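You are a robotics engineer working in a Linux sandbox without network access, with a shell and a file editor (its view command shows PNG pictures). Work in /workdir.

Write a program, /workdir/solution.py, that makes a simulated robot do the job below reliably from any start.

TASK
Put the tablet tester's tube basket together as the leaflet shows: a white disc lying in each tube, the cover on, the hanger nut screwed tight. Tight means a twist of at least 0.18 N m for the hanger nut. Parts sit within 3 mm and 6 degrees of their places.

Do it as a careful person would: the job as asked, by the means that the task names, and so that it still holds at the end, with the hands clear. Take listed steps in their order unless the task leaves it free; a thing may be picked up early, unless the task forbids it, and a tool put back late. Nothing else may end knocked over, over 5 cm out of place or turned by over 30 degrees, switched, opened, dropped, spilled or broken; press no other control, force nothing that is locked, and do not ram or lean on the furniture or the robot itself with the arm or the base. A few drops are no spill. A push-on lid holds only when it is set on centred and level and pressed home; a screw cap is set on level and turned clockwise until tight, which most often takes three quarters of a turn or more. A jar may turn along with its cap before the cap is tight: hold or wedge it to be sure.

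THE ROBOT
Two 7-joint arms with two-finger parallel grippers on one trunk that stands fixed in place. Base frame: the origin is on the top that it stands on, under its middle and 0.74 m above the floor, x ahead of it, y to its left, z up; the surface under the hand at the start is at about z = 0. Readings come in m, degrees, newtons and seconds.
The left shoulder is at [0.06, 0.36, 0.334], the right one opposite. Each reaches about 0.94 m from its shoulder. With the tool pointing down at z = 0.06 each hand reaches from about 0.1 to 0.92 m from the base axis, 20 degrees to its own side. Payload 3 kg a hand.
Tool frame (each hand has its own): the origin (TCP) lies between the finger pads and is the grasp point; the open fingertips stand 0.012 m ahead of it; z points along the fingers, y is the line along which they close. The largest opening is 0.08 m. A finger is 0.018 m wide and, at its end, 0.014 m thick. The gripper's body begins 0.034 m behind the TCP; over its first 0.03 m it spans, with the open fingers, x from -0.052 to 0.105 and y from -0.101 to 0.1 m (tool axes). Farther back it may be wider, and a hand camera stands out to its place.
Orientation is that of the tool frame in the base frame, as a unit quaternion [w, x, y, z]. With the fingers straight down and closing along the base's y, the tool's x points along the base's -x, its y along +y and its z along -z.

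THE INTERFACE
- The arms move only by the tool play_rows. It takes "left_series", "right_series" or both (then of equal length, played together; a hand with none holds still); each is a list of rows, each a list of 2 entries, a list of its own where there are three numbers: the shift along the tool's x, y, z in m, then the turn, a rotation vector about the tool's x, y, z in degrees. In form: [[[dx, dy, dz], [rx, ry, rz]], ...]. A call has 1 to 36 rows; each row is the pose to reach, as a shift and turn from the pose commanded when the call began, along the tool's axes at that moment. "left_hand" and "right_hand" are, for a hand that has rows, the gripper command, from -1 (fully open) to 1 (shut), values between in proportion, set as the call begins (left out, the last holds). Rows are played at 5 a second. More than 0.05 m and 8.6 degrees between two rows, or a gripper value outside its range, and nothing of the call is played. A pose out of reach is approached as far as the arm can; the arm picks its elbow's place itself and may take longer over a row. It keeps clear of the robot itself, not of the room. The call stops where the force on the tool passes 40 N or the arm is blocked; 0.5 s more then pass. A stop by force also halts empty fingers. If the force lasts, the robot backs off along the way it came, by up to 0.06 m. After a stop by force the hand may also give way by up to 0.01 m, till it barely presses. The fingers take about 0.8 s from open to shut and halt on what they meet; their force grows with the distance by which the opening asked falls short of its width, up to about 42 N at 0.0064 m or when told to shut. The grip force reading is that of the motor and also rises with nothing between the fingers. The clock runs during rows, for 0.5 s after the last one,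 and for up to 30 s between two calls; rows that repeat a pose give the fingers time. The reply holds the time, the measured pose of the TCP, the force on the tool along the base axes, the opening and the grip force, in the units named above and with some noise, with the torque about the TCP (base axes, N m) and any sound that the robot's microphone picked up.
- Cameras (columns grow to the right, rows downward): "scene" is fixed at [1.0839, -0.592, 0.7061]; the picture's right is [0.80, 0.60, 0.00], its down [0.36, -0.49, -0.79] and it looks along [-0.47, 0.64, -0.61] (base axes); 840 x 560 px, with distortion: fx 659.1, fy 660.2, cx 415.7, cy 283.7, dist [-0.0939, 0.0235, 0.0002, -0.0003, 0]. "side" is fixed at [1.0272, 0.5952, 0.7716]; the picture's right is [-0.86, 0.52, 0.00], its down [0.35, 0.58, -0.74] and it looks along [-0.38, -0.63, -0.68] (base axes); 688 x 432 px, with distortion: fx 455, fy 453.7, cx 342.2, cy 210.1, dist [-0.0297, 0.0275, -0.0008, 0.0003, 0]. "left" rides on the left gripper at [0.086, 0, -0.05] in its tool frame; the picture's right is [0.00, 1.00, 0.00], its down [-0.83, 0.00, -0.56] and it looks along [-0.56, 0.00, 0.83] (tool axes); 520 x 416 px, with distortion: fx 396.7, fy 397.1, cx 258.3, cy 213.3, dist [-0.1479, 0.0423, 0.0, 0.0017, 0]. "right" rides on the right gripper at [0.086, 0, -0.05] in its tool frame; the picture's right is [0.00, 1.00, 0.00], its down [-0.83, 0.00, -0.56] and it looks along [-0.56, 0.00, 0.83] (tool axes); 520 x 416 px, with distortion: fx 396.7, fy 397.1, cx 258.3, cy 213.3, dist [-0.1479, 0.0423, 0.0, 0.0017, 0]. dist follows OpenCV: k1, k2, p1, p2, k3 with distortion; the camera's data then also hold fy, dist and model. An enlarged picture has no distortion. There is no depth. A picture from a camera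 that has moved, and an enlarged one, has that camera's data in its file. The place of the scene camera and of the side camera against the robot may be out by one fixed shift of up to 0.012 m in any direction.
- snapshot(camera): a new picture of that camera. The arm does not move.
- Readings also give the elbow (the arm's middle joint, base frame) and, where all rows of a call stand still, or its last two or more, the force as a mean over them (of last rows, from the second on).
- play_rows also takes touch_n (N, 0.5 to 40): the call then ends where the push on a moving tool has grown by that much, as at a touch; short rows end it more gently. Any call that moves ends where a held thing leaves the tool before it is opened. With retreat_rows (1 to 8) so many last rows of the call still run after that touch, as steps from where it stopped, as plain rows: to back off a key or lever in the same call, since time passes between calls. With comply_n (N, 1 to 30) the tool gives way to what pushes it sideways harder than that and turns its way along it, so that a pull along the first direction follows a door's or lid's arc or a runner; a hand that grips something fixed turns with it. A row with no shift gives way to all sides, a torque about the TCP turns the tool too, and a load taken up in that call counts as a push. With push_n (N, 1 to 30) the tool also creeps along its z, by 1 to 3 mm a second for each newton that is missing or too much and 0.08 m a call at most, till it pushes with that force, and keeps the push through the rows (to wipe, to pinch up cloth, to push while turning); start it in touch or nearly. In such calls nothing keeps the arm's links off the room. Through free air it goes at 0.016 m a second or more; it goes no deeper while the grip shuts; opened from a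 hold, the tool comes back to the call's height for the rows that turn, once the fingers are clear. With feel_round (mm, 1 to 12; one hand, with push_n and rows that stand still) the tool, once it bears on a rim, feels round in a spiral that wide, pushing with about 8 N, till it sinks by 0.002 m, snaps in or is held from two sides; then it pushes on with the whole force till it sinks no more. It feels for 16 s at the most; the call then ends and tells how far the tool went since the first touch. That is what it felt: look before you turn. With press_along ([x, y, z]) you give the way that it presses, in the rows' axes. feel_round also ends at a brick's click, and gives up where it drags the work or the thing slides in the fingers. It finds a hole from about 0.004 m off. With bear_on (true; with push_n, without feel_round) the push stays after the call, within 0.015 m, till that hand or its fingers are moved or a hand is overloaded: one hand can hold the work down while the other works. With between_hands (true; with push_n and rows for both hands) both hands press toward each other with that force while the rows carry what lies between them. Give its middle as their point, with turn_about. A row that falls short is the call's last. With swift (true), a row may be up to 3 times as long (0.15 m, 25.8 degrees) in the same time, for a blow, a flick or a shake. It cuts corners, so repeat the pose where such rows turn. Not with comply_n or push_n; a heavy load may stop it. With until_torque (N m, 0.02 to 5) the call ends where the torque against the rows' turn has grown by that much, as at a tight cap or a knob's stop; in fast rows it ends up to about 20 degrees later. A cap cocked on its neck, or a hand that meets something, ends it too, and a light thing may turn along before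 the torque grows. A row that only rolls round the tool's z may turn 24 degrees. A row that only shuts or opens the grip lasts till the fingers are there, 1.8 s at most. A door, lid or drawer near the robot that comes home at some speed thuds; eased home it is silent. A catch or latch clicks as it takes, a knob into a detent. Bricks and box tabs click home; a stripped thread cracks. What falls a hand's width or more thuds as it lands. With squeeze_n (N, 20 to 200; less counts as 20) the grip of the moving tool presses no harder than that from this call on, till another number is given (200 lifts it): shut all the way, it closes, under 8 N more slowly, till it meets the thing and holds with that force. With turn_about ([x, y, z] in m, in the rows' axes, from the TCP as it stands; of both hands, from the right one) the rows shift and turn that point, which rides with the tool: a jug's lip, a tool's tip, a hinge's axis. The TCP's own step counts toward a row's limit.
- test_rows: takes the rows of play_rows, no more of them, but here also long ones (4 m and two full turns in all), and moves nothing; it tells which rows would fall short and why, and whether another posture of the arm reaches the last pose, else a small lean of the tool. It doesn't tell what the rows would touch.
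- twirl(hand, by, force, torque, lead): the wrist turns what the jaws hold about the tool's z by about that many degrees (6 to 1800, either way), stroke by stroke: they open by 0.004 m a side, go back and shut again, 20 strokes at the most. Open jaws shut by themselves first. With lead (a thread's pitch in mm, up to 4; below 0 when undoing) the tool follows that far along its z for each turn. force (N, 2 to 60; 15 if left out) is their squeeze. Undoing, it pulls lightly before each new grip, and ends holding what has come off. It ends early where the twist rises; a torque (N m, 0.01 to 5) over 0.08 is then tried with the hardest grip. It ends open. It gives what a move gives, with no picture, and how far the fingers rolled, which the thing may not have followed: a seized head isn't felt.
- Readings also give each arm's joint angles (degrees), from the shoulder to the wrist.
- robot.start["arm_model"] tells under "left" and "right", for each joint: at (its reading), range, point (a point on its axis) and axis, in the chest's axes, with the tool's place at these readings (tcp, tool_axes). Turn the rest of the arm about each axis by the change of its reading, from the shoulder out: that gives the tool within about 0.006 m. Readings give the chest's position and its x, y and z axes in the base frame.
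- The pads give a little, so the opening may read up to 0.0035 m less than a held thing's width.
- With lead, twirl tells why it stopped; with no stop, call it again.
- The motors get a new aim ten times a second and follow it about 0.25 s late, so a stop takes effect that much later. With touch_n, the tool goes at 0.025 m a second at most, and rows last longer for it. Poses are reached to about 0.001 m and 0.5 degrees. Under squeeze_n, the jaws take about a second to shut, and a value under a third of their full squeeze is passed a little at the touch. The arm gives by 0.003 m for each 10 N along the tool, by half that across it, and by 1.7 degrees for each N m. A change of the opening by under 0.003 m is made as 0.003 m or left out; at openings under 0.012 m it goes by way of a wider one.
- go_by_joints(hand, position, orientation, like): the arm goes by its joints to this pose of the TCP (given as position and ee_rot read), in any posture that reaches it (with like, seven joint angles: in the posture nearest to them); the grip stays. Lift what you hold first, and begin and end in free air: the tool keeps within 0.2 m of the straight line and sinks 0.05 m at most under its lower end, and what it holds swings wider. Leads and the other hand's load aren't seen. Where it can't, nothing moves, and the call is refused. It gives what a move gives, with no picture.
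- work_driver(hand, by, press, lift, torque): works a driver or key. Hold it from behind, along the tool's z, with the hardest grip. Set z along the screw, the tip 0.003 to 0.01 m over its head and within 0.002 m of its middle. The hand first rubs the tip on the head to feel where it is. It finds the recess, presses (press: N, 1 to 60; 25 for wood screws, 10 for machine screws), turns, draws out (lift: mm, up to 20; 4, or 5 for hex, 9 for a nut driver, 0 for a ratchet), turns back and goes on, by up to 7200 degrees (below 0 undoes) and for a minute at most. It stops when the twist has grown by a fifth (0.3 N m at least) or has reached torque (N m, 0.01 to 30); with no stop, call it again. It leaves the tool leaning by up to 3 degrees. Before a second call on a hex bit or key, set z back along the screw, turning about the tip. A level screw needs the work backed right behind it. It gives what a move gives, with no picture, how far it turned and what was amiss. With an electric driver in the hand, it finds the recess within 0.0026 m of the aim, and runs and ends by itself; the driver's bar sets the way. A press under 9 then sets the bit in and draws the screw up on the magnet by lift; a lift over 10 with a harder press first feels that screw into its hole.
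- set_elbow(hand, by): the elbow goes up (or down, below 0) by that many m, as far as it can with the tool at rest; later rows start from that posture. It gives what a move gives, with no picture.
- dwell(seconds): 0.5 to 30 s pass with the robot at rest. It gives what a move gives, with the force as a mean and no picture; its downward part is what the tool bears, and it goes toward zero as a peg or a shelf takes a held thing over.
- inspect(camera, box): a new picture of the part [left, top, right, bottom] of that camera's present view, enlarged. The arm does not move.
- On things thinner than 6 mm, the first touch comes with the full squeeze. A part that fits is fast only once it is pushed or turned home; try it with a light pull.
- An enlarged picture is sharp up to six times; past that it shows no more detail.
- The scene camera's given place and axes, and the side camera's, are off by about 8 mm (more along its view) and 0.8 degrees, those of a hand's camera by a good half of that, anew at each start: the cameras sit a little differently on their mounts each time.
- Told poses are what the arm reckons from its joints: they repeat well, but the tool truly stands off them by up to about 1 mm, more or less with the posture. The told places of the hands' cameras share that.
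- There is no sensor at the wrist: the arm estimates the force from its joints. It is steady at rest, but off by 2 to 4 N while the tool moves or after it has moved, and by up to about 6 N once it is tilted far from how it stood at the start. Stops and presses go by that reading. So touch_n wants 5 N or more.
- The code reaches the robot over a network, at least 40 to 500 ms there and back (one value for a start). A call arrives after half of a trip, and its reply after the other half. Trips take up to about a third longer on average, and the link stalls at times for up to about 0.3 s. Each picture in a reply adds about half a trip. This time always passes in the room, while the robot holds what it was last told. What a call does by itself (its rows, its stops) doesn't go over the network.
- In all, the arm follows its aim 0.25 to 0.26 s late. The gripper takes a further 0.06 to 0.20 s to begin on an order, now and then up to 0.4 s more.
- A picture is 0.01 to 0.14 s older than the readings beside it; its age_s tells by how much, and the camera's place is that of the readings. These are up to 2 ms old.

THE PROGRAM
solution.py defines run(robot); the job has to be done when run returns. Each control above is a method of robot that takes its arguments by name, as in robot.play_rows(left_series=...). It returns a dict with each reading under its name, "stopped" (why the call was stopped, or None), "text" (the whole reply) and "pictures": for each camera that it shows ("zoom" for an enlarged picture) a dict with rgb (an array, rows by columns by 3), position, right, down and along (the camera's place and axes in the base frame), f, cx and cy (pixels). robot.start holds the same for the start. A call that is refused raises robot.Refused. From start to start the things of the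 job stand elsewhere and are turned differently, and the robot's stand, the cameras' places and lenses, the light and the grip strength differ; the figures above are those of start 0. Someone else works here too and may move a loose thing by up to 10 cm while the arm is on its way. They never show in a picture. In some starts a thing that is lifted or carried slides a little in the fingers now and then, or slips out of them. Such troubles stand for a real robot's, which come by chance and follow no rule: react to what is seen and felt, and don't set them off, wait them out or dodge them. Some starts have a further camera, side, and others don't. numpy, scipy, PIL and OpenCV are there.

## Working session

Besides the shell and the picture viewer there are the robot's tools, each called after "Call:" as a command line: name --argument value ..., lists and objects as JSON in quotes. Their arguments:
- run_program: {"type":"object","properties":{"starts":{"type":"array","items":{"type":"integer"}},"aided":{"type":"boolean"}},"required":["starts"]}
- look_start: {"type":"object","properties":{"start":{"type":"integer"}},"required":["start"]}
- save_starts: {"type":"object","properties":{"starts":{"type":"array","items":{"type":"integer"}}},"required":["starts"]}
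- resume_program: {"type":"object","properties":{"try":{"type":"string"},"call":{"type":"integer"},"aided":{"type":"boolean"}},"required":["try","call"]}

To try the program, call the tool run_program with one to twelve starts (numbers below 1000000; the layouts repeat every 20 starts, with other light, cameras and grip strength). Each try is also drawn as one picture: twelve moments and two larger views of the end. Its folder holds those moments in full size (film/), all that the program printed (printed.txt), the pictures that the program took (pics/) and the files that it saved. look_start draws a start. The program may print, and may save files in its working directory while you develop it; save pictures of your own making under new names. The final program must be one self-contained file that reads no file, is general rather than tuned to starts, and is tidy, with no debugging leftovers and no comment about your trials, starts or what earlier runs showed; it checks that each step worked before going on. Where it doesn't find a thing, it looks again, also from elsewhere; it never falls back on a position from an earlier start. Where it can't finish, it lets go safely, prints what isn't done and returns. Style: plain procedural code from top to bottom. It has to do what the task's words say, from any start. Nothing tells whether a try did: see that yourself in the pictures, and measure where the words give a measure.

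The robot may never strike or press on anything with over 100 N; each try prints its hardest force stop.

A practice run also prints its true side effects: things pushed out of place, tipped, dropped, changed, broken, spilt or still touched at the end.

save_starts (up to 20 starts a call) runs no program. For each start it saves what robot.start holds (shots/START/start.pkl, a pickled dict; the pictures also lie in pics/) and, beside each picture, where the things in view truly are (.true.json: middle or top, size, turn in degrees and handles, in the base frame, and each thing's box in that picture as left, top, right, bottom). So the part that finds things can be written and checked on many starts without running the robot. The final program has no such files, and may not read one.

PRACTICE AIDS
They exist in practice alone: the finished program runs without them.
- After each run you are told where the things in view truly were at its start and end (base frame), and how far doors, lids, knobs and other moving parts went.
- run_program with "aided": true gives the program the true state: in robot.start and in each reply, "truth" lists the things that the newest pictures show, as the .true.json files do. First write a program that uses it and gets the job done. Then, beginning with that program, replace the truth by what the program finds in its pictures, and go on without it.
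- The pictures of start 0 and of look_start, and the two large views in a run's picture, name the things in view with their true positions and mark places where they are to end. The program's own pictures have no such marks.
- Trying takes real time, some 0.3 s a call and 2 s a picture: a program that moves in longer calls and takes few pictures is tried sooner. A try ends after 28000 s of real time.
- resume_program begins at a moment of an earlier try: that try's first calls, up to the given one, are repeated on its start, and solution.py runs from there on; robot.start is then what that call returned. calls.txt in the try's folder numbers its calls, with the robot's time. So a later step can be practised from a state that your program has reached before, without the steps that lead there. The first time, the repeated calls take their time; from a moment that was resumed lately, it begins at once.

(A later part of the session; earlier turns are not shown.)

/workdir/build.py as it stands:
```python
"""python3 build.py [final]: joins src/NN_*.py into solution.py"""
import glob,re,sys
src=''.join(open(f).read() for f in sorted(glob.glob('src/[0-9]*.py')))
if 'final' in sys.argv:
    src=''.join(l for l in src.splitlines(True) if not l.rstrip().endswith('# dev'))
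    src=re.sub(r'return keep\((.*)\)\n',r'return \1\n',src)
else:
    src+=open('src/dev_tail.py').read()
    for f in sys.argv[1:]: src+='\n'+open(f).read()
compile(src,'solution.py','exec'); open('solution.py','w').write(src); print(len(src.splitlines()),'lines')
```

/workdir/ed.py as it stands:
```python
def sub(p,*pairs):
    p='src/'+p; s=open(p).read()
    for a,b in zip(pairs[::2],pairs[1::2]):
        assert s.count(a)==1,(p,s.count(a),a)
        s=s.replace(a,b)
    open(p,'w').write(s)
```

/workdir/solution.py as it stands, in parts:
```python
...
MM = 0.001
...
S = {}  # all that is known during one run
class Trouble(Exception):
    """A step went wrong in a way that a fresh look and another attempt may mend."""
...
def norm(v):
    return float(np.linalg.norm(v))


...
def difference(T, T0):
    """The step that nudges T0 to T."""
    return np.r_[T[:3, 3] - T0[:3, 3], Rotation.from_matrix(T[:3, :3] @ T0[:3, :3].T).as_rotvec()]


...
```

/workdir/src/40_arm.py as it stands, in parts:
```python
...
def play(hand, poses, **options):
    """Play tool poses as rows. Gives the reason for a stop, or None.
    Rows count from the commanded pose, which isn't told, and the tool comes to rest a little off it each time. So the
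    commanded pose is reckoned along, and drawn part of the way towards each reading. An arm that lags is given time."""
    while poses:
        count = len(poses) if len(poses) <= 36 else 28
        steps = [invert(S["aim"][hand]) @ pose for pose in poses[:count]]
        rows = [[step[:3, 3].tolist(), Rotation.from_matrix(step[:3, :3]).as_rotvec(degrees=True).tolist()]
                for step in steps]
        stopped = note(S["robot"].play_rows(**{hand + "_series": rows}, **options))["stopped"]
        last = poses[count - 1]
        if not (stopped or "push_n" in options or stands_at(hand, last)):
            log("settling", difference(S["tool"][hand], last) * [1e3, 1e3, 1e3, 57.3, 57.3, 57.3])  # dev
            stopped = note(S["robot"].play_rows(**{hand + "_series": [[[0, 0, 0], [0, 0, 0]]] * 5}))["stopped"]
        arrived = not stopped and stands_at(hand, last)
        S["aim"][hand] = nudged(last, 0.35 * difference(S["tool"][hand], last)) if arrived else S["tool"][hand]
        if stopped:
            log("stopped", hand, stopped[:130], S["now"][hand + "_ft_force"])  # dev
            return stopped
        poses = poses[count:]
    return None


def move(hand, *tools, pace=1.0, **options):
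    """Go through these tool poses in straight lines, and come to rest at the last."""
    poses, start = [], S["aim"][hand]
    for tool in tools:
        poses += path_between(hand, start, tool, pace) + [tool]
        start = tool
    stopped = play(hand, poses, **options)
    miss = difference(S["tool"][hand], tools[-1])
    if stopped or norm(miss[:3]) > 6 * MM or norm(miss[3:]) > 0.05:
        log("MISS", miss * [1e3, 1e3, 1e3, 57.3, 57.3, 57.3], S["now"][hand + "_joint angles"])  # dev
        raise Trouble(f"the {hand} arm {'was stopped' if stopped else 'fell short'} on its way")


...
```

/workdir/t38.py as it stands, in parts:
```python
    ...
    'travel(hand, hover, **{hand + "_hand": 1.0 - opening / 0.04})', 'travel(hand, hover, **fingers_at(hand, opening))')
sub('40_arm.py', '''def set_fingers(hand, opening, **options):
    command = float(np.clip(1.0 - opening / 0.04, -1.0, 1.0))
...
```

Call:
run_program --starts '[139,140,141,142,143,144,145,146,147,148,149,150]'

```text
start 139: the program ran to its end; ended at 1934 s after 896 calls; force stops 0; side effects: none; picture: runs/049_start139/film.png
truly, at the start (base frame, m): basket base middle [0.558, -0.026, 0.063], turned 91.0 degrees; basket spacer middle [0.629, -0.057, 0.027], turned -114.0 degrees; basket guide plate middle [0.62, 0.098, 0.019], turned 18.0 degrees; basket tube middle [0.681, -0.33, 0.048], turned 155.0 degrees; basket disc middle [0.559, 0.221, 0.014], turned 37.0 degrees; basket tube middle [0.491, -0.213, 0.048], turned -32.0 degrees; basket disc middle [0.684, 0.254, 0.014], turned 5.0 degrees; basket tube middle [0.496, -0.281, 0.048], turned -130.0 degrees; basket disc middle [0.694, 0.315, 0.014], turned -53.0 degrees; basket tube middle [0.584, -0.345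, 0.048], turned -164.0 degrees; basket disc middle [0.463, -0.038, 0.014], turned 22.0 degrees; basket tube middle [0.556, -0.175, 0.048], turned 28.0 degrees; basket disc middle [0.703, 0.174, 0.014], turned 68.0 degrees; basket tube middle [0.449, -0.168, 0.048], turned -174.0 degrees; basket disc middle [0.465, 0.333, 0.014], turned -179.0 degrees; basket cover middle [0.473, 0.092, 0.016], turned 12.0 degrees
truly, at the end (base frame, m): basket base middle [0.56, -0.018, 0.063], turned 81.0 degrees; basket spacer middle [0.561, -0.018, 0.04], turned -152.0 degrees; basket guide plate middle [0.56, -0.018, 0.068], turned -39.0 degrees; basket tube middle [0.589, -0.007, 0.054], turned 147.0 degrees; basket disc middle [0.584, -0.037, 0.02], turned 43.0 degrees; basket tube middle [0.536, 0.002, 0.054], turned -131.0 degrees; basket disc middle [0.536, 0.002, 0.02], turned 18.0 degrees; basket tube middle [0.565, 0.013, 0.054], turned -96.0 degrees; basket disc middle [0.555, -0.049, 0.02], turned -64.0 degrees; basket tube middle [0.584, -0.037, 0.054], turned 157.0 degrees; basket disc middle [0.565, 0.013, 0.02], turned -19.0 degrees; basket tube middle [0.531, -0.029, 0.054], turned 50.0 degrees; basket disc middle [0.531, -0.03, 0.02], turned 56.0 degrees; basket tube middle [0.555, -0.049, 0.054], turned -168.0 degrees; basket disc middle [0.589, -0.007, 0.02], turned 158.0 degrees; basket cover middle [0.56, -0.018, 0.1], turned 6.0 degrees
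At the plate: the right arm was stopped on its way.
At the plate: the nut is no longer where it was.
At the plate: the right arm was stopped on its way.
At the nut: the right arm was stopped on its way.
The basket is together and its nut is tight, at 0.37 N m.

start 140: the program ran to its end; ended at 1282 s after 718 calls; force stops 0; side effects: none; picture: runs/049_start140/film.png
truly, at the start (base frame, m): basket base middle [0.566, -0.021, 0.063], turned 91.0 degrees; basket spacer middle [0.582, -0.109, 0.027], turned -110.0 degrees; basket guide plate middle [0.716, 0.104, 0.019], turned -139.0 degrees; basket tube middle [0.396, -0.332, 0.012], turned -89.0 degrees; basket disc middle [0.635, 0.369, 0.01], turned 1.0 degrees; basket tube middle [0.639, -0.19, 0.048], turned -39.0 degrees; basket disc middle [0.704, -0.039, 0.014], turned -147.0 degrees; basket tube middle [0.457, -0.206, 0.048], turned 75.0 degrees; basket disc middle [0.651, 0.288, 0.014], turned -35.0 degrees; basket tube middle [0.607, -0.322, 0.048], turned 50.0 degrees; basket disc middle [0.563, 0.208, 0.014], turned 15.0 degrees; basket tube middle [0.721, -0.273, 0.048], turned 7.0 degrees; basket disc middle [0.71, 0.226, 0.014], turned 56.0 degrees; basket tube middle [0.708, -0.155, 0.048], turned 109.0 degrees; basket disc middle [0.464, 0.247, 0.014], turned -143.0 degrees; basket cover middle [0.524, 0.1, 0.016], turned 86.0 degrees
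truly, at the end (base frame, m): basket base middle [0.568, 0.0, 0.063], turned 54.0 degrees; basket spacer middle [0.568, 0.0, 0.04], turned -144.0 degrees; basket guide plate middle [0.568, 0.0, 0.068], turned 174.0 degrees; basket tube middle [0.598, -0.003, 0.054], turned -89.0 degrees; basket disc middle [0.598, -0.003, 0.02], turned -71.0 degrees; basket tube middle [0.555, 0.028, 0.054], turned -75.0 degrees; basket disc middle [0.555, 0.029, 0.02], turned -121.0 degrees; basket tube middle [0.537, 0.003, 0.054], turned 69.0 degrees; basket disc middle [0.549, -0.026, 0.02], turned -73.0 degrees; basket tube middle [0.586, 0.025, 0.054], turned 13.0 degrees; basket disc middle [0.537, 0.003, 0.02], turned -82.0 degrees; basket tube middle [0.58, -0.029, 0.054], turned -103.0 degrees; basket disc middle [0.58, -0.029, 0.02], turned 20.0 degrees; basket tube middle [0.549, -0.025, 0.054], turned 88.0 degrees; basket disc middle [0.585, 0.025, 0.02], turned 165.0 degrees; basket cover middle [0.567, 0.0, 0.1], turned 50.0 degrees
The basket is together and its nut is tight, at 0.30 N m.

start 141: the program ran to its end; ended at 1399 s after 780 calls; force stops 0; side effects: none; picture: runs/049_start141/film.png
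truly, at the start (base frame, m): basket base middle [0.504, 0.013, 0.063], turned 158.0 degrees; basket spacer middle [0.597, -0.021, 0.027], turned 61.0 degrees; basket guide plate middle [0.684, 0.157, 0.018], turned 159.0 degrees; basket tube middle [0.408, -0.268, 0.048], turned 97.0 degrees; basket disc middle [0.544, 0.222, 0.014], turned 160.0 degrees; basket tube middle [0.518, -0.211, 0.048], turned 36.0 degrees; basket disc middle [0.588, 0.2, 0.014], turned -152.0 degrees; basket tube middle [0.716, 0.029, 0.012], turned -87.0 degrees; basket disc middle [0.558, 0.145, 0.014], turned -17.0 degrees; basket tube middle [0.473, -0.398, 0.039], turned -148.0 degrees; basket disc middle [0.468, 0.293, 0.014], turned 34.0 degrees; basket tube middle [0.465, -0.173, 0.048], turned -143.0 degrees; basket disc middle [0.668, 0.368, 0.014], turned 47.0 degrees; basket tube middle [0.336, -0.081, 0.013], turned 92.0 degrees; basket disc middle [0.581, 0.411, 0.01], turned 129.0 degrees; basket cover middle [0.412, 0.158, 0.016], turned 135.0 degrees
truly, at the end (base frame, m): basket base middle [0.51, 0.013, 0.063], turned 155.0 degrees; basket spacer middle [0.51, 0.014, 0.04], turned 51.0 degrees; basket guide plate middle [0.511, 0.013, 0.068], turned 155.0 degrees; basket tube middle [0.482, 0.026, 0.054], turned 12.0 degrees; basket disc middle [0.485, -0.005, 0.02], turned 160.0 degrees; basket tube middle [0.508, 0.044, 0.054], turned 57.0 degrees; basket disc middle [0.482, 0.026, 0.02], turned -179.0 degrees; basket tube middle [0.513, -0.018, 0.054], turned -4.0 degrees; basket disc middle [0.507, 0.044, 0.02], turned -5.0 degrees; basket tube middle [0.485, -0.005, 0.054], turned -83.0 degrees; basket disc middle [0.512, -0.018, 0.02], turned 50.0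 degrees; basket tube middle [0.536, 0.031, 0.054], turned -137.0 degrees; basket disc middle [0.536, 0.032, 0.02], turned 24.0 degrees; basket tube middle [0.538, 0.0, 0.054], turned -31.0 degrees; basket disc middle [0.538, 0.0, 0.02], turned -43.0 degrees; basket cover middle [0.511, 0.014, 0.1], turned 140.0 degrees
At the disc: the disc is no longer where it was.
The basket is together and its nut is tight, at 0.39 N m.

start 142: the program ran to its end; ended at 1407 s after 725 calls; force stops 0; side effects: none; picture: runs/049_start142/film.png
truly, at the start (base frame, m): basket base middle [0.601, 0.09, 0.063], turned 179.0 degrees; basket spacer middle [0.569, 0.0, 0.027], turned -83.0 degrees; basket guide plate middle [0.736, 0.179, 0.017], turned -123.0 degrees; basket tube middle [0.706, -0.285, 0.048], turned -28.0 degrees; basket disc middle [0.453, 0.288, 0.014], turned -120.0 degrees; basket tube middle [0.716, -0.029, 0.048], turned -106.0 degrees; basket disc middle [0.551, 0.349, 0.014], turned -90.0 degrees; basket tube middle [0.47, -0.155, 0.048], turned 60.0 degrees; basket disc middle [0.718, 0.047, 0.014], turned -4.0 degrees; basket tube middle [0.486, -0.246, 0.048], turned 11.0 degrees; basket disc middle [0.462, 0.371, 0.014], turned -35.0 degrees; basket tube middle [0.404, -0.036, 0.012], turned -104.0 degrees; basket disc middle [0.699, 0.4, 0.014], turned -65.0 degrees; basket tube middle [0.699, -0.175, 0.048], turned 68.0 degrees; basket disc middle [0.67, 0.464, 0.01], turned -179.0 degrees; basket cover middle [0.591, 0.264, 0.016], turned -74.0 degrees
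truly, at the end (base frame, m): basket base middle [0.607, 0.091, 0.063], turned 173.0 degrees; basket spacer middle [0.607, 0.091, 0.04], turned -59.0 degrees; basket guide plate middle [0.607, 0.091, 0.068], turned -66.0 degrees; basket tube middle [0.588, 0.067, 0.054], turned -35.0 degrees; basket disc middle [0.595, 0.12, 0.02], turned -130.0 degrees; basket tube middle [0.619, 0.063, 0.054], turned -83.0 degrees; basket disc middle [0.625, 0.116, 0.02], turned -93.0 degrees; basket tube middle [0.594, 0.12, 0.054], turned 98.0 degrees; basket disc middle [0.62, 0.063, 0.02], turned 49.0 degrees; basket tube middle [0.625, 0.116, 0.054], turned 5.0 degrees; basket disc middle [0.589, 0.066, 0.02], turned -37.0 degrees; basket tube middle [0.638, 0.088, 0.054], turned 77.0 degrees; basket disc middle [0.576, 0.095, 0.02], turned -63.0 degrees; basket tube middle [0.576, 0.095, 0.054], turned 47.0 degrees; basket disc middle [0.637, 0.088, 0.02], turned 89.0 degrees; basket cover middle [0.607, 0.092, 0.1], turned -103.0 degrees
At the plate: the right arm was stopped on its way.
At the tube: the right arm was stopped on its way.
The basket is together and its nut is tight, at 0.27 N m.

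start 143: the program ran to its end; ended at 1709 s after 756 calls; force stops 0; side effects: none; picture: runs/049_start143/film.png
truly, at the start (base frame, m): basket base middle [0.672, -0.025, 0.063], turned 41.0 degrees; basket spacer middle [0.541, -0.081, 0.027], turned -100.0 degrees; basket guide plate middle [0.64, 0.11, 0.019], turned 90.0 degrees; basket tube middle [0.681, -0.286, 0.048], turned 152.0 degrees; basket disc middle [0.721, 0.075, 0.014], turned 92.0 degrees; basket tube middle [0.491, -0.166, 0.048], turned 78.0 degrees; basket disc middle [0.504, 0.14, 0.014], turned -31.0 degrees; basket tube middle [0.607, -0.268, 0.048], turned -138.0 degrees; basket disc middle [0.44, 0.2, 0.01], turned 134.0 degrees; basket tube middle [0.646, -0.402, 0.048], turned -30.0 degrees; basket disc middle [0.702, 0.196, 0.014], turned 98.0 degrees; basket tube middle [0.471, 0.068, 0.048], turned -69.0 degrees; basket disc middle [0.426, -0.062, 0.005], turned 59.0 degrees; basket tube middle [0.705, -0.169, 0.048], turned -66.0 degrees; basket disc middle [0.49, 0.25, 0.014], turned -152.0 degrees; basket cover middle [0.583, 0.35, 0.016], turned 152.0 degrees
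truly, at the end (base frame, m): basket base middle [0.676, -0.012, 0.063], turned 22.0 degrees; basket spacer middle [0.676, -0.012, 0.04], turned -103.0 degrees; basket guide plate middle [0.676, -0.012, 0.068], turned 22.0 degrees; basket tube middle [0.648, -0.023, 0.054], turned 129.0 degrees; basket disc middle [0.652, 0.007, 0.02], turned 137.0 degrees; basket tube middle [0.652, 0.007, 0.054], turned 0.0 degrees; basket disc middle [0.672, -0.043, 0.02], turned -54.0 degrees; basket tube middle [0.681, 0.019, 0.054], turned -116.0 degrees; basket disc middle [0.701, -0.031, 0.02], turned 162.0 degrees; basket tube middle [0.701, -0.031, 0.054], turned -68.0 degrees; basket disc middle [0.705, 0.0, 0.02], turned 76.0 degrees; basket tube middle [0.705, 0.0, 0.054], turned -77.0 degrees; basket disc middle [0.648, -0.023, 0.02], turned 80.0 degrees; basket tube middle [0.672, -0.043, 0.054], turned -59.0 degrees; basket disc middle [0.68, 0.019, 0.02], turned -171.0 degrees; basket cover middle [0.676, -0.012, 0.1], turned 133.0 degrees
At the plate: the nut is no longer where it was.
At the tube: the right arm was stopped on its way.
The basket is together and its nut is tight, at 0.42 N m.

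start 144: the program ran to its end; ended at 1895 s after 997 calls; force stops 0; side effects: none; picture: runs/049_start144/film.png
truly, at the start (base frame, m): basket base middle [0.576, 0.028, 0.063], turned 89.0 degrees; basket spacer middle [0.585, -0.053, 0.027], turned -47.0 degrees; basket guide plate middle [0.45, 0.046, 0.018], turned 92.0 degrees; basket tube middle [0.495, -0.259, 0.048], turned -32.0 degrees; basket disc middle [0.578, 0.366, 0.014], turned 154.0 degrees; basket tube middle [0.416, -0.043, 0.013], turned 89.0 degrees; basket disc middle [0.485, 0.125, 0.014], turned -32.0 degrees; basket tube middle [0.62, -0.101, 0.048], turned 133.0 degrees; basket disc middle [0.462, 0.252, 0.014], turned -15.0 degrees; basket tube middle [0.633, -0.302, 0.048], turned -31.0 degrees; basket disc middle [0.632, 0.253, 0.014], turned -88.0 degrees; basket tube middle [0.404, -0.225, 0.012], turned 90.0 degrees; basket disc middle [0.51, 0.365, 0.014], turned 118.0 degrees; basket tube middle [0.694, -0.156, 0.048], turned 7.0 degrees; basket disc middle [0.659, 0.31, 0.014], turned 28.0 degrees; basket cover middle [0.544, 0.225, 0.016], turned 8.0 degrees
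truly, at the end (base frame, m): basket base middle [0.592, 0.028, 0.063], turned 71.0 degrees; basket spacer middle [0.592, 0.028, 0.04], turned -67.0 degrees; basket guide plate middle [0.592, 0.027, 0.068], turned 70.0 degrees; basket tube middle [0.603, 0.057, 0.054], turned -51.0 degrees; basket disc middle [0.582, -0.002, 0.02], turned 101.0 degrees; basket tube middle [0.613, 0.004, 0.054], turned -125.0 degrees; basket disc middle [0.623, 0.033, 0.02], turned -54.0 degrees; basket tube middle [0.562, 0.022, 0.054], turned 113.0 degrees; basket disc middle [0.612, 0.004, 0.02], turned -38.0 degrees; basket tube middle [0.582, -0.002, 0.054], turned 56.0 degrees; basket disc middle [0.603, 0.056, 0.02], turned -106.0 degrees; basket tube middle [0.623, 0.033, 0.054], turned -176.0 degrees; basket disc middle [0.573, 0.051, 0.02], turned 116.0 degrees; basket tube middle [0.572, 0.051, 0.054], turned -13.0 degrees; basket disc middle [0.562, 0.022, 0.02], turned -11.0 degrees; basket cover middle [0.593, 0.028, 0.1], turned -11.0 degrees
At the plate: the plate is not where it was seen.
At the tube: the right arm was stopped on its way.
At the tube: the right arm was stopped on its way.
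At the cover: the cover is no longer where it was.
At the nut: the left arm was stopped on its way.
At the nut: the left arm was stopped on its way.
The basket is together and its nut is tight, at 0.38 N m.

start 145: the program ran to its end; ended at 1402 s after 700 calls; force stops 0; side effects: none; picture: runs/049_start145/film.png
truly, at the start (base frame, m): basket base middle [0.579, -0.011, 0.063], turned 7.0 degrees; basket spacer middle [0.656, 0.009, 0.027], turned -165.0 degrees; basket guide plate middle [0.684, 0.175, 0.019], turned 138.0 degrees; basket tube middle [0.703, -0.26, 0.048], turned 16.0 degrees; basket disc middle [0.598, 0.356, 0.014], turned -90.0 degrees; basket tube middle [0.664, -0.116, 0.048], turned 90.0 degrees; basket disc middle [0.646, 0.08, 0.014], turned -53.0 degrees; basket tube middle [0.461, -0.031, 0.048], turned -18.0 degrees; basket disc middle [0.72, 0.3, 0.014], turned 145.0 degrees; basket tube middle [0.462, -0.32, 0.048], turned 98.0 degrees; basket disc middle [0.63, 0.27, 0.014], turned -87.0 degrees; basket tube middle [0.564, -0.106, 0.048], turned -63.0 degrees; basket disc middle [0.503, 0.082, 0.014], turned 101.0 degrees; basket tube middle [0.704, 0.043, 0.048], turned -136.0 degrees; basket disc middle [0.488, 0.38, 0.014], turned -146.0 degrees; basket cover middle [0.464, 0.267, 0.016], turned 67.0 degrees
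truly, at the end (base frame, m): basket base middle [0.586, -0.001, 0.063], turned -8.0 degrees; basket spacer middle [0.586, -0.001, 0.04], turned -164.0 degrees; basket guide plate middle [0.586, -0.001, 0.068], turned 112.0 degrees; basket tube middle [0.598, -0.029, 0.054], turned -7.0 degrees; basket disc middle [0.598, -0.03, 0.02], turned -142.0 degrees; basket tube middle [0.605, 0.024, 0.054], turned 143.0 degrees; basket disc middle [0.556, 0.003, 0.02], turned -75.0 degrees; basket tube middle [0.574, 0.028, 0.054], turned -86.0 degrees; basket disc middle [0.605, 0.023, 0.02], turned 133.0 degrees; basket tube middle [0.555, 0.003, 0.054], turned 105.0 degrees; basket disc middle [0.575, 0.028, 0.02], turned -145.0 degrees; basket tube middle [0.617, -0.005, 0.054], turned -100.0 degrees; basket disc middle [0.567, -0.026, 0.02], turned 65.0 degrees; basket tube middle [0.567, -0.026, 0.054], turned -160.0 degrees; basket disc middle [0.617, -0.005, 0.02], turned -140.0 degrees; basket cover middle [0.586, -0.001, 0.1], turned 44.0 degrees
At the disc: the disc is no longer where it was.
The basket is together and its nut is tight, at 0.35 N m.

start 146: the program ran to its end; ended at 1749 s after 855 calls; force stops 0; side effects: none; picture: runs/049_start146/film.png
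truly, at the start (base frame, m): basket base middle [0.57, 0.071, 0.063], turned 91.0 degrees; basket spacer middle [0.591, -0.035, 0.027], turned 76.0 degrees; basket guide plate middle [0.731, 0.126, 0.019], turned -57.0 degrees; basket tube middle [0.729, -0.352, 0.013], turned -177.0 degrees; basket disc middle [0.67, 0.413, 0.014], turned 131.0 degrees; basket tube middle [0.713, -0.041, 0.048], turned 88.0 degrees; basket disc middle [0.556, 0.44, 0.014], turned -117.0 degrees; basket tube middle [0.711, -0.103, 0.048], turned -109.0 degrees; basket disc middle [0.65, 0.241, 0.014], turned 46.0 degrees; basket tube middle [0.507, -0.191, 0.048], turned -56.0 degrees; basket disc middle [0.44, 0.327, 0.01], turned 39.0 degrees; basket tube middle [0.469, -0.095, 0.048], turned 72.0 degrees; basket disc middle [0.517, 0.341, 0.014], turned 40.0 degrees; basket tube middle [0.55, 0.186, 0.048], turned 17.0 degrees; basket disc middle [0.718, 0.241, 0.014], turned -15.0 degrees; basket cover middle [0.45, 0.097, 0.016], turned -95.0 degrees
truly, at the end (base frame, m): basket base middle [0.577, 0.07, 0.063], turned 76.0 degrees; basket spacer middle [0.577, 0.07, 0.04], turned 76.0 degrees; basket guide plate middle [0.577, 0.07, 0.068], turned -44.0 degrees; basket tube middle [0.607, 0.078, 0.054], turned -136.0 degrees; basket disc middle [0.585, 0.1, 0.02], turned 72.0 degrees; basket tube middle [0.599, 0.048, 0.054], turned 14.0 degrees; basket disc middle [0.547, 0.061, 0.02], turned -149.0 degrees; basket tube middle [0.569, 0.039, 0.054], turned -109.0 degrees; basket disc middle [0.555, 0.091, 0.02], turned 27.0 degrees; basket tube middle [0.554, 0.091, 0.054], turned -85.0 degrees; basket disc middle [0.607, 0.079, 0.02], turned -85.0 degrees; basket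 tube middle [0.547, 0.061, 0.054], turned 77.0 degrees; basket disc middle [0.569, 0.04, 0.02], turned -6.0 degrees; basket tube middle [0.584, 0.1, 0.054], turned -12.0 degrees; basket disc middle [0.6, 0.048, 0.02], turned -48.0 degrees; basket cover middle [0.576, 0.07, 0.1], turned -110.0 degrees
At the tube: the right arm was stopped on its way.
At the tube: the right arm was stopped on its way.
At the nut: the right arm was stopped on its way.
The basket is together and its nut is tight, at 0.28 N m.

start 147: the program ran to its end; ended at 1357 s after 740 calls; force stops 0; side effects: none; picture: runs/049_start147/film.png
truly, at the start (base frame, m): basket base middle [0.565, 0.031, 0.063], turned 91.0 degrees; basket spacer middle [0.66, 0.054, 0.027], turned 72.0 degrees; basket guide plate middle [0.721, 0.187, 0.019], turned 76.0 degrees; basket tube middle [0.488, -0.258, 0.048], turned 28.0 degrees; basket disc middle [0.713, 0.386, 0.014], turned -124.0 degrees; basket tube middle [0.727, -0.221, 0.048], turned 165.0 degrees; basket disc middle [0.539, 0.13, 0.014], turned -127.0 degrees; basket tube middle [0.573, -0.223, 0.048], turned 175.0 degrees; basket disc middle [0.666, 0.3, 0.014], turned 173.0 degrees; basket tube middle [0.652, -0.315, 0.048], turned 43.0 degrees; basket disc middle [0.505, 0.201, 0.014], turned -175.0 degrees; basket tube middle [0.697, -0.091, 0.048], turned -98.0 degrees; basket disc middle [0.438, 0.065, 0.01], turned -137.0 degrees; basket tube middle [0.709, -0.161, 0.048], turned -61.0 degrees; basket disc middle [0.668, 0.402, 0.014], turned -96.0 degrees; basket cover middle [0.548, 0.413, 0.016], turned 114.0 degrees
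truly, at the end (base frame, m): basket base middle [0.577, 0.03, 0.063], turned 68.0 degrees; basket spacer middle [0.577, 0.03, 0.04], turned 61.0 degrees; basket guide plate middle [0.577, 0.03, 0.068], turned 68.0 degrees; basket tube middle [0.558, 0.054, 0.054], turned 5.0 degrees; basket disc middle [0.566, 0.002, 0.02], turned -145.0 degrees; basket tube middle [0.608, 0.034, 0.054], turned 143.0 degrees; basket disc middle [0.596, 0.005, 0.02], turned -168.0 degrees; basket tube middle [0.589, 0.059, 0.054], turned -177.0 degrees; basket disc middle [0.546, 0.025, 0.02], turned 132.0 degrees; basket tube middle [0.546, 0.025, 0.054], turned 65.0 degrees; basket disc middle [0.608, 0.034, 0.02], turned 161.0 degrees; basket tube middle [0.565, 0.001, 0.054], turned -105.0 degrees; basket disc middle [0.558, 0.054, 0.02], turned 158.0 degrees; basket tube middle [0.596, 0.005, 0.054], turned -174.0 degrees; basket disc middle [0.589, 0.059, 0.02], turned -168.0 degrees; basket cover middle [0.577, 0.03, 0.1], turned 92.0 degrees
At the plate: the left arm was stopped on its way.
At the plate: the left arm was stopped on its way.
The basket is together and its nut is tight, at 0.47 N m.

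start 148: the program ran to its end; ended at 1231 s after 684 calls; force stops 0; side effects: none; picture: runs/049_start148/film.png
truly, at the start (base frame, m): basket base middle [0.568, -0.029, 0.063], turned 90.0 degrees; basket spacer middle [0.649, -0.072, 0.027], turned -109.0 degrees; basket guide plate middle [0.548, 0.102, 0.019], turned -173.0 degrees; basket tube middle [0.624, -0.382, 0.048], turned -95.0 degrees; basket disc middle [0.461, 0.218, 0.014], turned 16.0 degrees; basket tube middle [0.691, 0.029, 0.048], turned -78.0 degrees; basket disc middle [0.715, 0.239, 0.014], turned 85.0 degrees; basket tube middle [0.485, -0.263, 0.048], turned -124.0 degrees; basket disc middle [0.482, -0.047, 0.014], turned 91.0 degrees; basket tube middle [0.676, -0.448, 0.012], turned 0.0 degrees; basket disc middle [0.512, 0.267, 0.014], turned 91.0 degrees; basket tube middle [0.703, -0.141, 0.048], turned 177.0 degrees; basket disc middle [0.45, 0.171, 0.014], turned -99.0 degrees; basket tube middle [0.505, -0.213, 0.048], turned -18.0 degrees; basket disc middle [0.574, 0.224, 0.014], turned 40.0 degrees; basket cover middle [0.598, 0.362, 0.015], turned 39.0 degrees
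truly, at the end (base frame, m): basket base middle [0.57, -0.026, 0.063], turned 90.0 degrees; basket spacer middle [0.57, -0.026, 0.04], turned -79.0 degrees; basket guide plate middle [0.569, -0.026, 0.068], turned -150.0 degrees; basket tube middle [0.543, -0.041, 0.054], turned -20.0 degrees; basket disc middle [0.57, -0.057, 0.02], turned 2.0 degrees; basket tube middle [0.569, -0.057, 0.054], turned -63.0 degrees; basket disc middle [0.543, -0.042, 0.02], turned 90.0 degrees; basket tube middle [0.543, -0.01, 0.054], turned -122.0 degrees; basket disc middle [0.597, -0.01, 0.02], turned -171.0 degrees; basket tube middle [0.597, -0.011, 0.054], turned -121.0 degrees; basket disc middle [0.542, -0.01, 0.02], turned 94.0 degrees; basket tube middle [0.596, -0.042, 0.054], turned 163.0 degrees; basket disc middle [0.596, -0.041, 0.02], turned -78.0 degrees; basket tube middle [0.57, 0.005, 0.054], turned -18.0 degrees; basket disc middle [0.57, 0.005, 0.02], turned 11.0 degrees; basket cover middle [0.57, -0.026, 0.1], turned 37.0 degrees
The basket is together and its nut is tight, at 0.29 N m.

start 149: the program ran to its end; ended at 1410 s after 749 calls; force stops 0; side effects: none; picture: runs/049_start149/film.png
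truly, at the start (base frame, m): basket base middle [0.555, -0.02, 0.063], turned 88.0 degrees; basket spacer middle [0.632, -0.067, 0.027], turned 153.0 degrees; basket guide plate middle [0.725, 0.056, 0.018], turned -141.0 degrees; basket tube middle [0.56, -0.321, 0.048], turned 179.0 degrees; basket disc middle [0.463, 0.06, 0.014], turned 138.0 degrees; basket tube middle [0.458, -0.065, 0.048], turned 87.0 degrees; basket disc middle [0.47, 0.254, 0.014], turned 51.0 degrees; basket tube middle [0.651, -0.236, 0.048], turned 60.0 degrees; basket disc middle [0.5, 0.309, 0.014], turned -89.0 degrees; basket tube middle [0.613, -0.398, 0.048], turned 16.0 degrees; basket disc middle [0.737, 0.312, 0.01], turned 88.0 degrees; basket tube middle [0.701, -0.05, 0.048], turned -98.0 degrees; basket disc middle [0.588, 0.324, 0.014], turned 13.0 degrees; basket tube middle [0.477, -0.185, 0.048], turned -93.0 degrees; basket disc middle [0.437, 0.021, 0.014], turned 104.0 degrees; basket cover middle [0.576, 0.115, 0.016], turned -154.0 degrees
truly, at the end (base frame, m): basket base middle [0.558, -0.011, 0.063], turned 65.0 degrees; basket spacer middle [0.558, -0.012, 0.04], turned 99.0 degrees; basket guide plate middle [0.558, -0.011, 0.068], turned -175.0 degrees; basket tube middle [0.544, -0.04, 0.054], turned -176.0 degrees; basket disc middle [0.527, -0.014, 0.02], turned 105.0 degrees; basket tube middle [0.54, 0.014, 0.054], turned 92.0 degrees; basket disc middle [0.57, 0.017, 0.02], turned 12.0 degrees; basket tube middle [0.527, -0.014, 0.054], turned 21.0 degrees; basket disc middle [0.544, -0.04, 0.02], turned -145.0 degrees; basket tube middle [0.576, -0.037, 0.054], turned -39.0 degrees; basket disc middle [0.589, -0.009, 0.02], turned -43.0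 degrees; basket tube middle [0.589, -0.009, 0.054], turned -109.0 degrees; basket disc middle [0.54, 0.014, 0.02], turned -41.0 degrees; basket tube middle [0.571, 0.016, 0.054], turned -116.0 degrees; basket disc middle [0.576, -0.037, 0.02], turned 129.0 degrees; basket cover middle [0.558, -0.011, 0.1], turned -178.0 degrees
At the disc: the disc is no longer where it was.
The basket is together and its nut is tight, at 0.47 N m.

start 150: the program ran to its end; ended at 1463 s after 765 calls; force stops 0; side effects: none; picture: runs/049_start150/film.png
truly, at the start (base frame, m): basket base middle [0.665, -0.076, 0.063], turned 77.0 degrees; basket spacer middle [0.679, 0.014, 0.027], turned -59.0 degrees; basket guide plate middle [0.675, 0.106, 0.019], turned -29.0 degrees; basket tube middle [0.575, -0.379, 0.048], turned 105.0 degrees; basket disc middle [0.567, 0.145, 0.014], turned -25.0 degrees; basket tube middle [0.474, -0.285, 0.048], turned 177.0 degrees; basket disc middle [0.591, 0.34, 0.014], turned 59.0 degrees; basket tube middle [0.501, -0.223, 0.048], turned -120.0 degrees; basket disc middle [0.533, 0.347, 0.014], turned 64.0 degrees; basket tube middle [0.58, -0.299, 0.048], turned 82.0 degrees; basket disc middle [0.469, 0.291, 0.014], turned -97.0 degrees; basket tube middle [0.715, -0.237, 0.048], turned 98.0 degrees; basket disc middle [0.591, 0.209, 0.014], turned -33.0 degrees; basket tube middle [0.591, -0.173, 0.048], turned 118.0 degrees; basket disc middle [0.463, 0.162, 0.014], turned -150.0 degrees; basket cover middle [0.712, 0.317, 0.016], turned 117.0 degrees
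truly, at the end (base frame, m): basket base middle [0.648, -0.115, 0.063], turned 68.0 degrees; basket spacer middle [0.648, -0.115, 0.04], turned -142.0 degrees; basket guide plate middle [0.648, -0.115, 0.068], turned -52.0 degrees; basket tube middle [0.636, -0.144, 0.054], turned 113.0 degrees; basket disc middle [0.667, -0.139, 0.02], turned -48.0 degrees; basket tube middle [0.667, -0.139, 0.054], turned 80.0 degrees; basket disc middle [0.636, -0.144, 0.02], turned 23.0 degrees; basket tube middle [0.659, -0.086, 0.054], turned -143.0 degrees; basket disc middle [0.629, -0.09, 0.02], turned 28.0 degrees; basket tube middle [0.617, -0.119, 0.054], turned 105.0 degrees; basket disc middle [0.66, -0.087, 0.02], turned -119.0 degrees; basket tube middle [0.679, -0.11, 0.054], turned 91.0 degrees; basket disc middle [0.679, -0.11, 0.02], turned -70.0 degrees; basket tube middle [0.629, -0.09, 0.054], turned 67.0 degrees; basket disc middle [0.617, -0.12, 0.02], turned -175.0 degrees; basket cover middle [0.647, -0.115, 0.1], turned 91.0 degrees
At the spacer: the basket is not where it was.
At the spacer: the left arm was stopped on its way.
At the plate: the right arm was stopped on its way.
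The basket is together and its nut is tight, at 0.49 N m.
```

```bash
cd /workdir; cp solution.py final_1030.py; cp -r src src_bak_1030; ls runs/049_start144/film; python3 - <<'EOT'
from PIL import Image
im=Image.open('runs/049_start144/film.png'); print(im.size)
EOT
```

```text
00_0s.png
01_58s.png
02_100s.png
03_189s.png
04_272s.png
05_452s.png
06_623s.png
07_917s.png
08_1073s.png
09_1328s.png
10_1557s.png
11_1895s.png
(1280, 1000)
```

View /workdir/runs/049_start144/film.png

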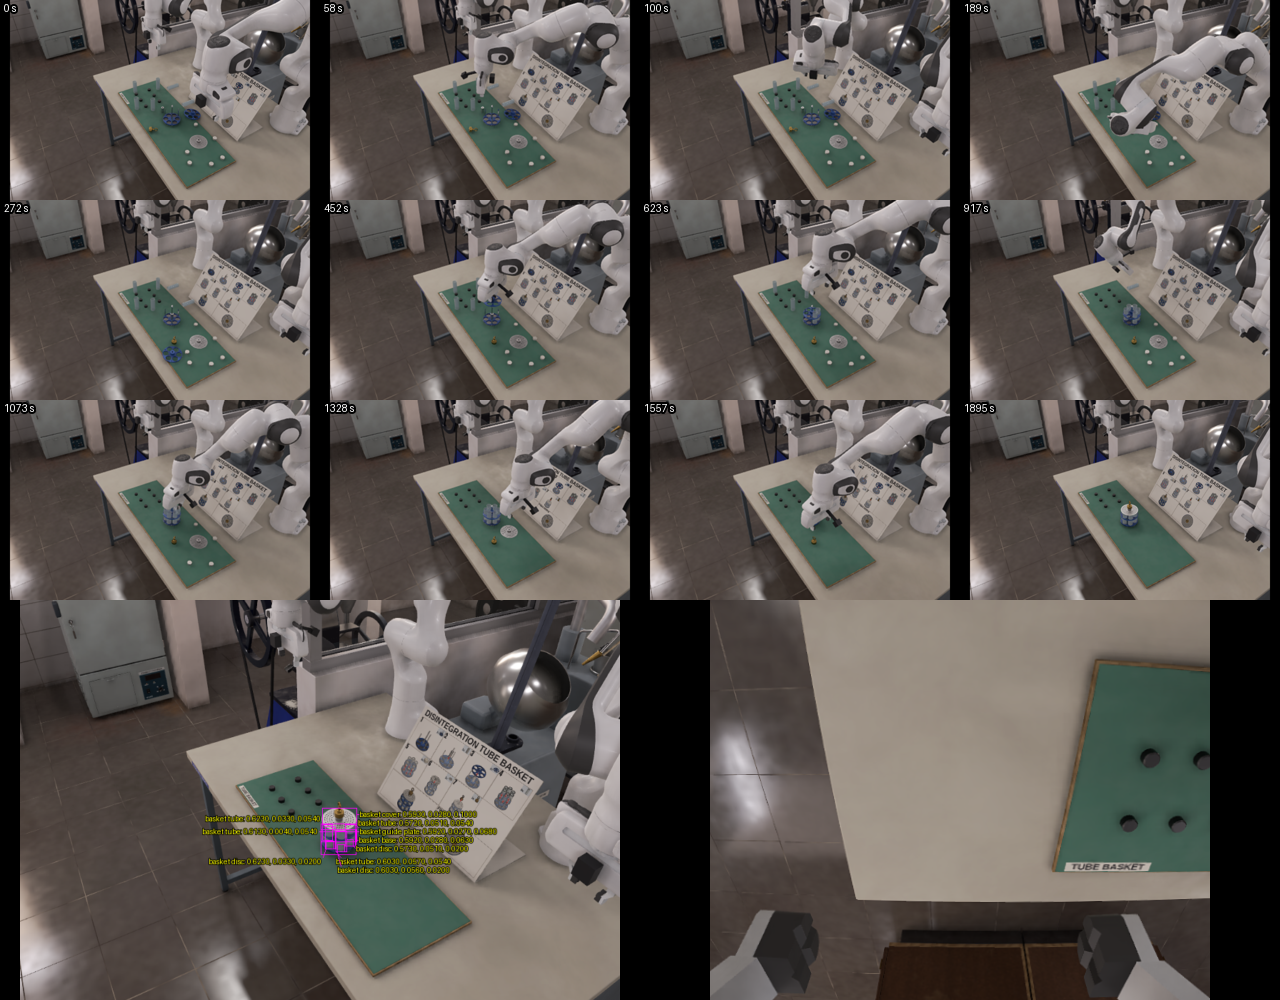

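```bash
cd /workdir; python3 - <<'EOT'
import glob,cv2,numpy as np
ims=[]
for s in range(139,151):
    f=sorted(glob.glob(f'runs/049_start{s}/pics/*.png'))[-1]
    im=cv2.resize(cv2.imread(f),(320,256),interpolation=cv2.INTER_AREA); cv2.putText(im,str(s),(5,20),0,.7,(0,0,255),2); ims.append(im)
cv2.imwrite('v/a.png',np.vstack([np.hstack(ims[i:i+4]) for i in range(0,12,4)]))
EOT
```

```text
(no output)
```

View /workdir/v/a.png

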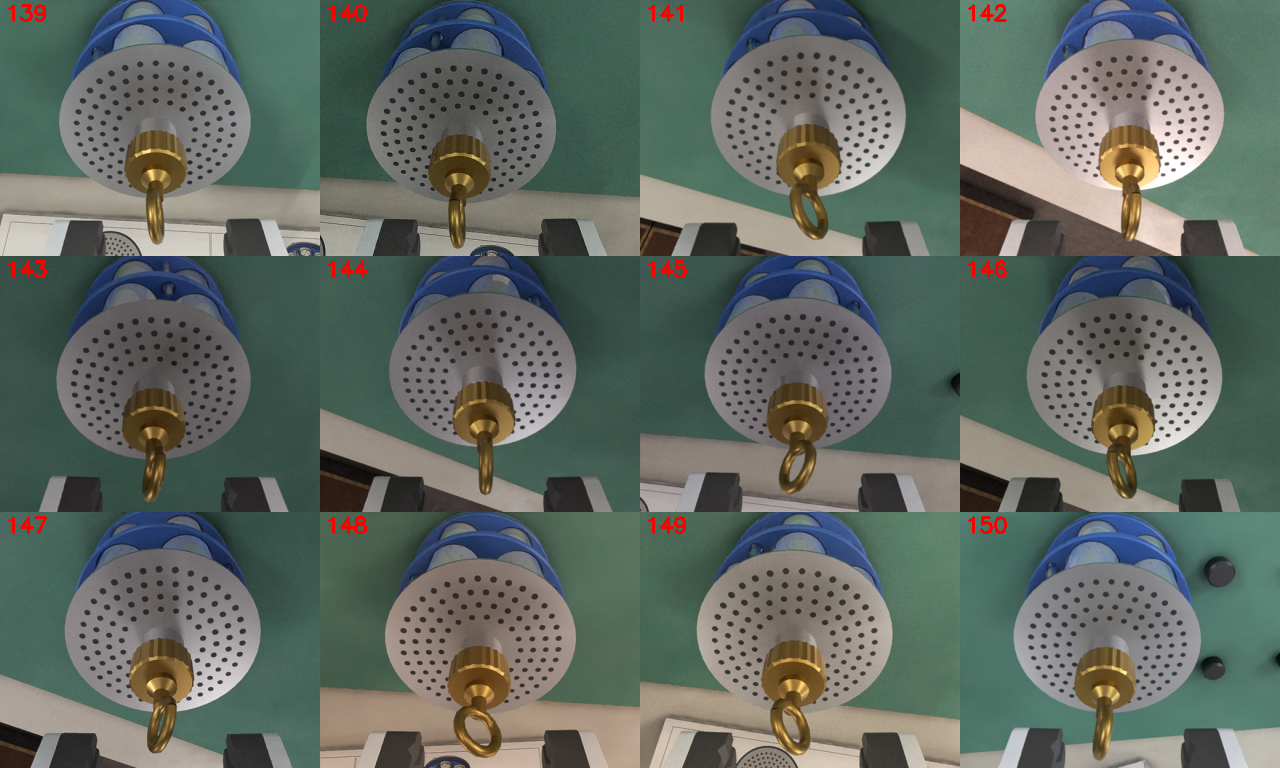

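```bash
cd /workdir; cat runs/0{36,38,40,44}_start*/log.txt | grep -E " stopped (left|right)" | sed -E 's/^.*stopped (left|right) //; s/\[.*//; s/[0-9.]+/N/g' | cut -c1-140 | sort | uniq -c | sort -rn | head; echo; for f in runs/0{36,38,40,44}_start*/log.txt; do grep -B4 "TROUBLE.*was stopped" $f | grep -E " stopped (left|right)" | sed -E 's/^.*stopped (left|right) //; s/\[.*//; s/[0-9.]+/N/g' | cut -c1-100; done | sort | uniq -c; grep -h -m1 "left the\|leaves\|slipped" runs/044_start*/log.txt | head -2 | cut -c1-400
```

```text
    283 stopped in row N (right hand): the force on the tool changed by as much as was asked; the commanded pose now lies on the row's lin 
    205 stopped in row N (left hand): the force on the tool changed by as much as was asked; the commanded pose now lies on the row's line 
     27 stopped in row N (right hand): the held thing left the tool; the commanded pose is now the measured one 
     24 stopped in row N (right hand): the torque grew by the amount asked; the commanded pose is now the measured one 
     22 stopped in row N (left hand): the torque grew by the amount asked; the commanded pose is now the measured one 
     10 stopped in row N (left hand): the held thing left the tool; the commanded pose is now the measured one 
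      3 stopped in row N (right hand): the arm was blocked (forearm on something outside); the commanded pose is now the measured one 
      2 stopped in row N (right hand): the arm was blocked; the commanded pose is now the measured one 
      1 stopped in row N (right hand): the force on the tool passed its limit at N N (the readings are from after the stop); the commande 
      1 stopped in row N (left hand): the arm was blocked (forearm on something outside); the commanded pose is now the measured one 

      1 stopped in row N (left hand): the arm was blocked (forearm on something outside); the commanded pose
     10 stopped in row N (left hand): the held thing left the tool; the commanded pose is now the measured o
      3 stopped in row N (right hand): the arm was blocked (forearm on something outside); the commanded pos
      2 stopped in row N (right hand): the arm was blocked; the commanded pose is now the measured one 
     27 stopped in row N (right hand): the held thing left the tool; the commanded pose is now the measured 
 319.1 c157 v44    reply play_rows heard: thud / stopped in row 6 (right hand): the held thing left the tool; the commanded pose is now the measured one
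 894.2 c479 v145    reply play_rows stopped in row 5 (left hand): the held thing left the tool; the commanded pose is now the measured one
```

```bash
cd /workdir; python3 - <<'EOT'
from ed import sub
sub('40_arm.py','''    miss = difference(S["tool"][hand], tools[-1])
    if stopped or norm(miss[:3]) > 6 * MM or norm(miss[3:]) > 0.05:
''','''    if stopped:
        raise Trouble("a move was " + stopped.split(";")[0])
    miss = difference(S["tool"][hand], tools[-1])
    if norm(miss[:3]) > 6 * MM or norm(miss[3:]) > 0.05:
''','''{'was stopped' if stopped else 'fell short'} on its way''','fell short on its way')
EOT
python3 build.py final; diff final_1030.py solution.py
```

```text
2240 lines
1038a1039,1040
>     if stopped:
>         raise Trouble("a move was " + stopped.split(";")[0])
1040,1041c1042,1043
<     if stopped or norm(miss[:3]) > 6 * MM or norm(miss[3:]) > 0.05:
<         raise Trouble(f"the {hand} arm {'was stopped' if stopped else 'fell short'} on its way")
---
>     if norm(miss[:3]) > 6 * MM or norm(miss[3:]) > 0.05:
>         raise Trouble(f"the {hand} arm fell short on its way")
```

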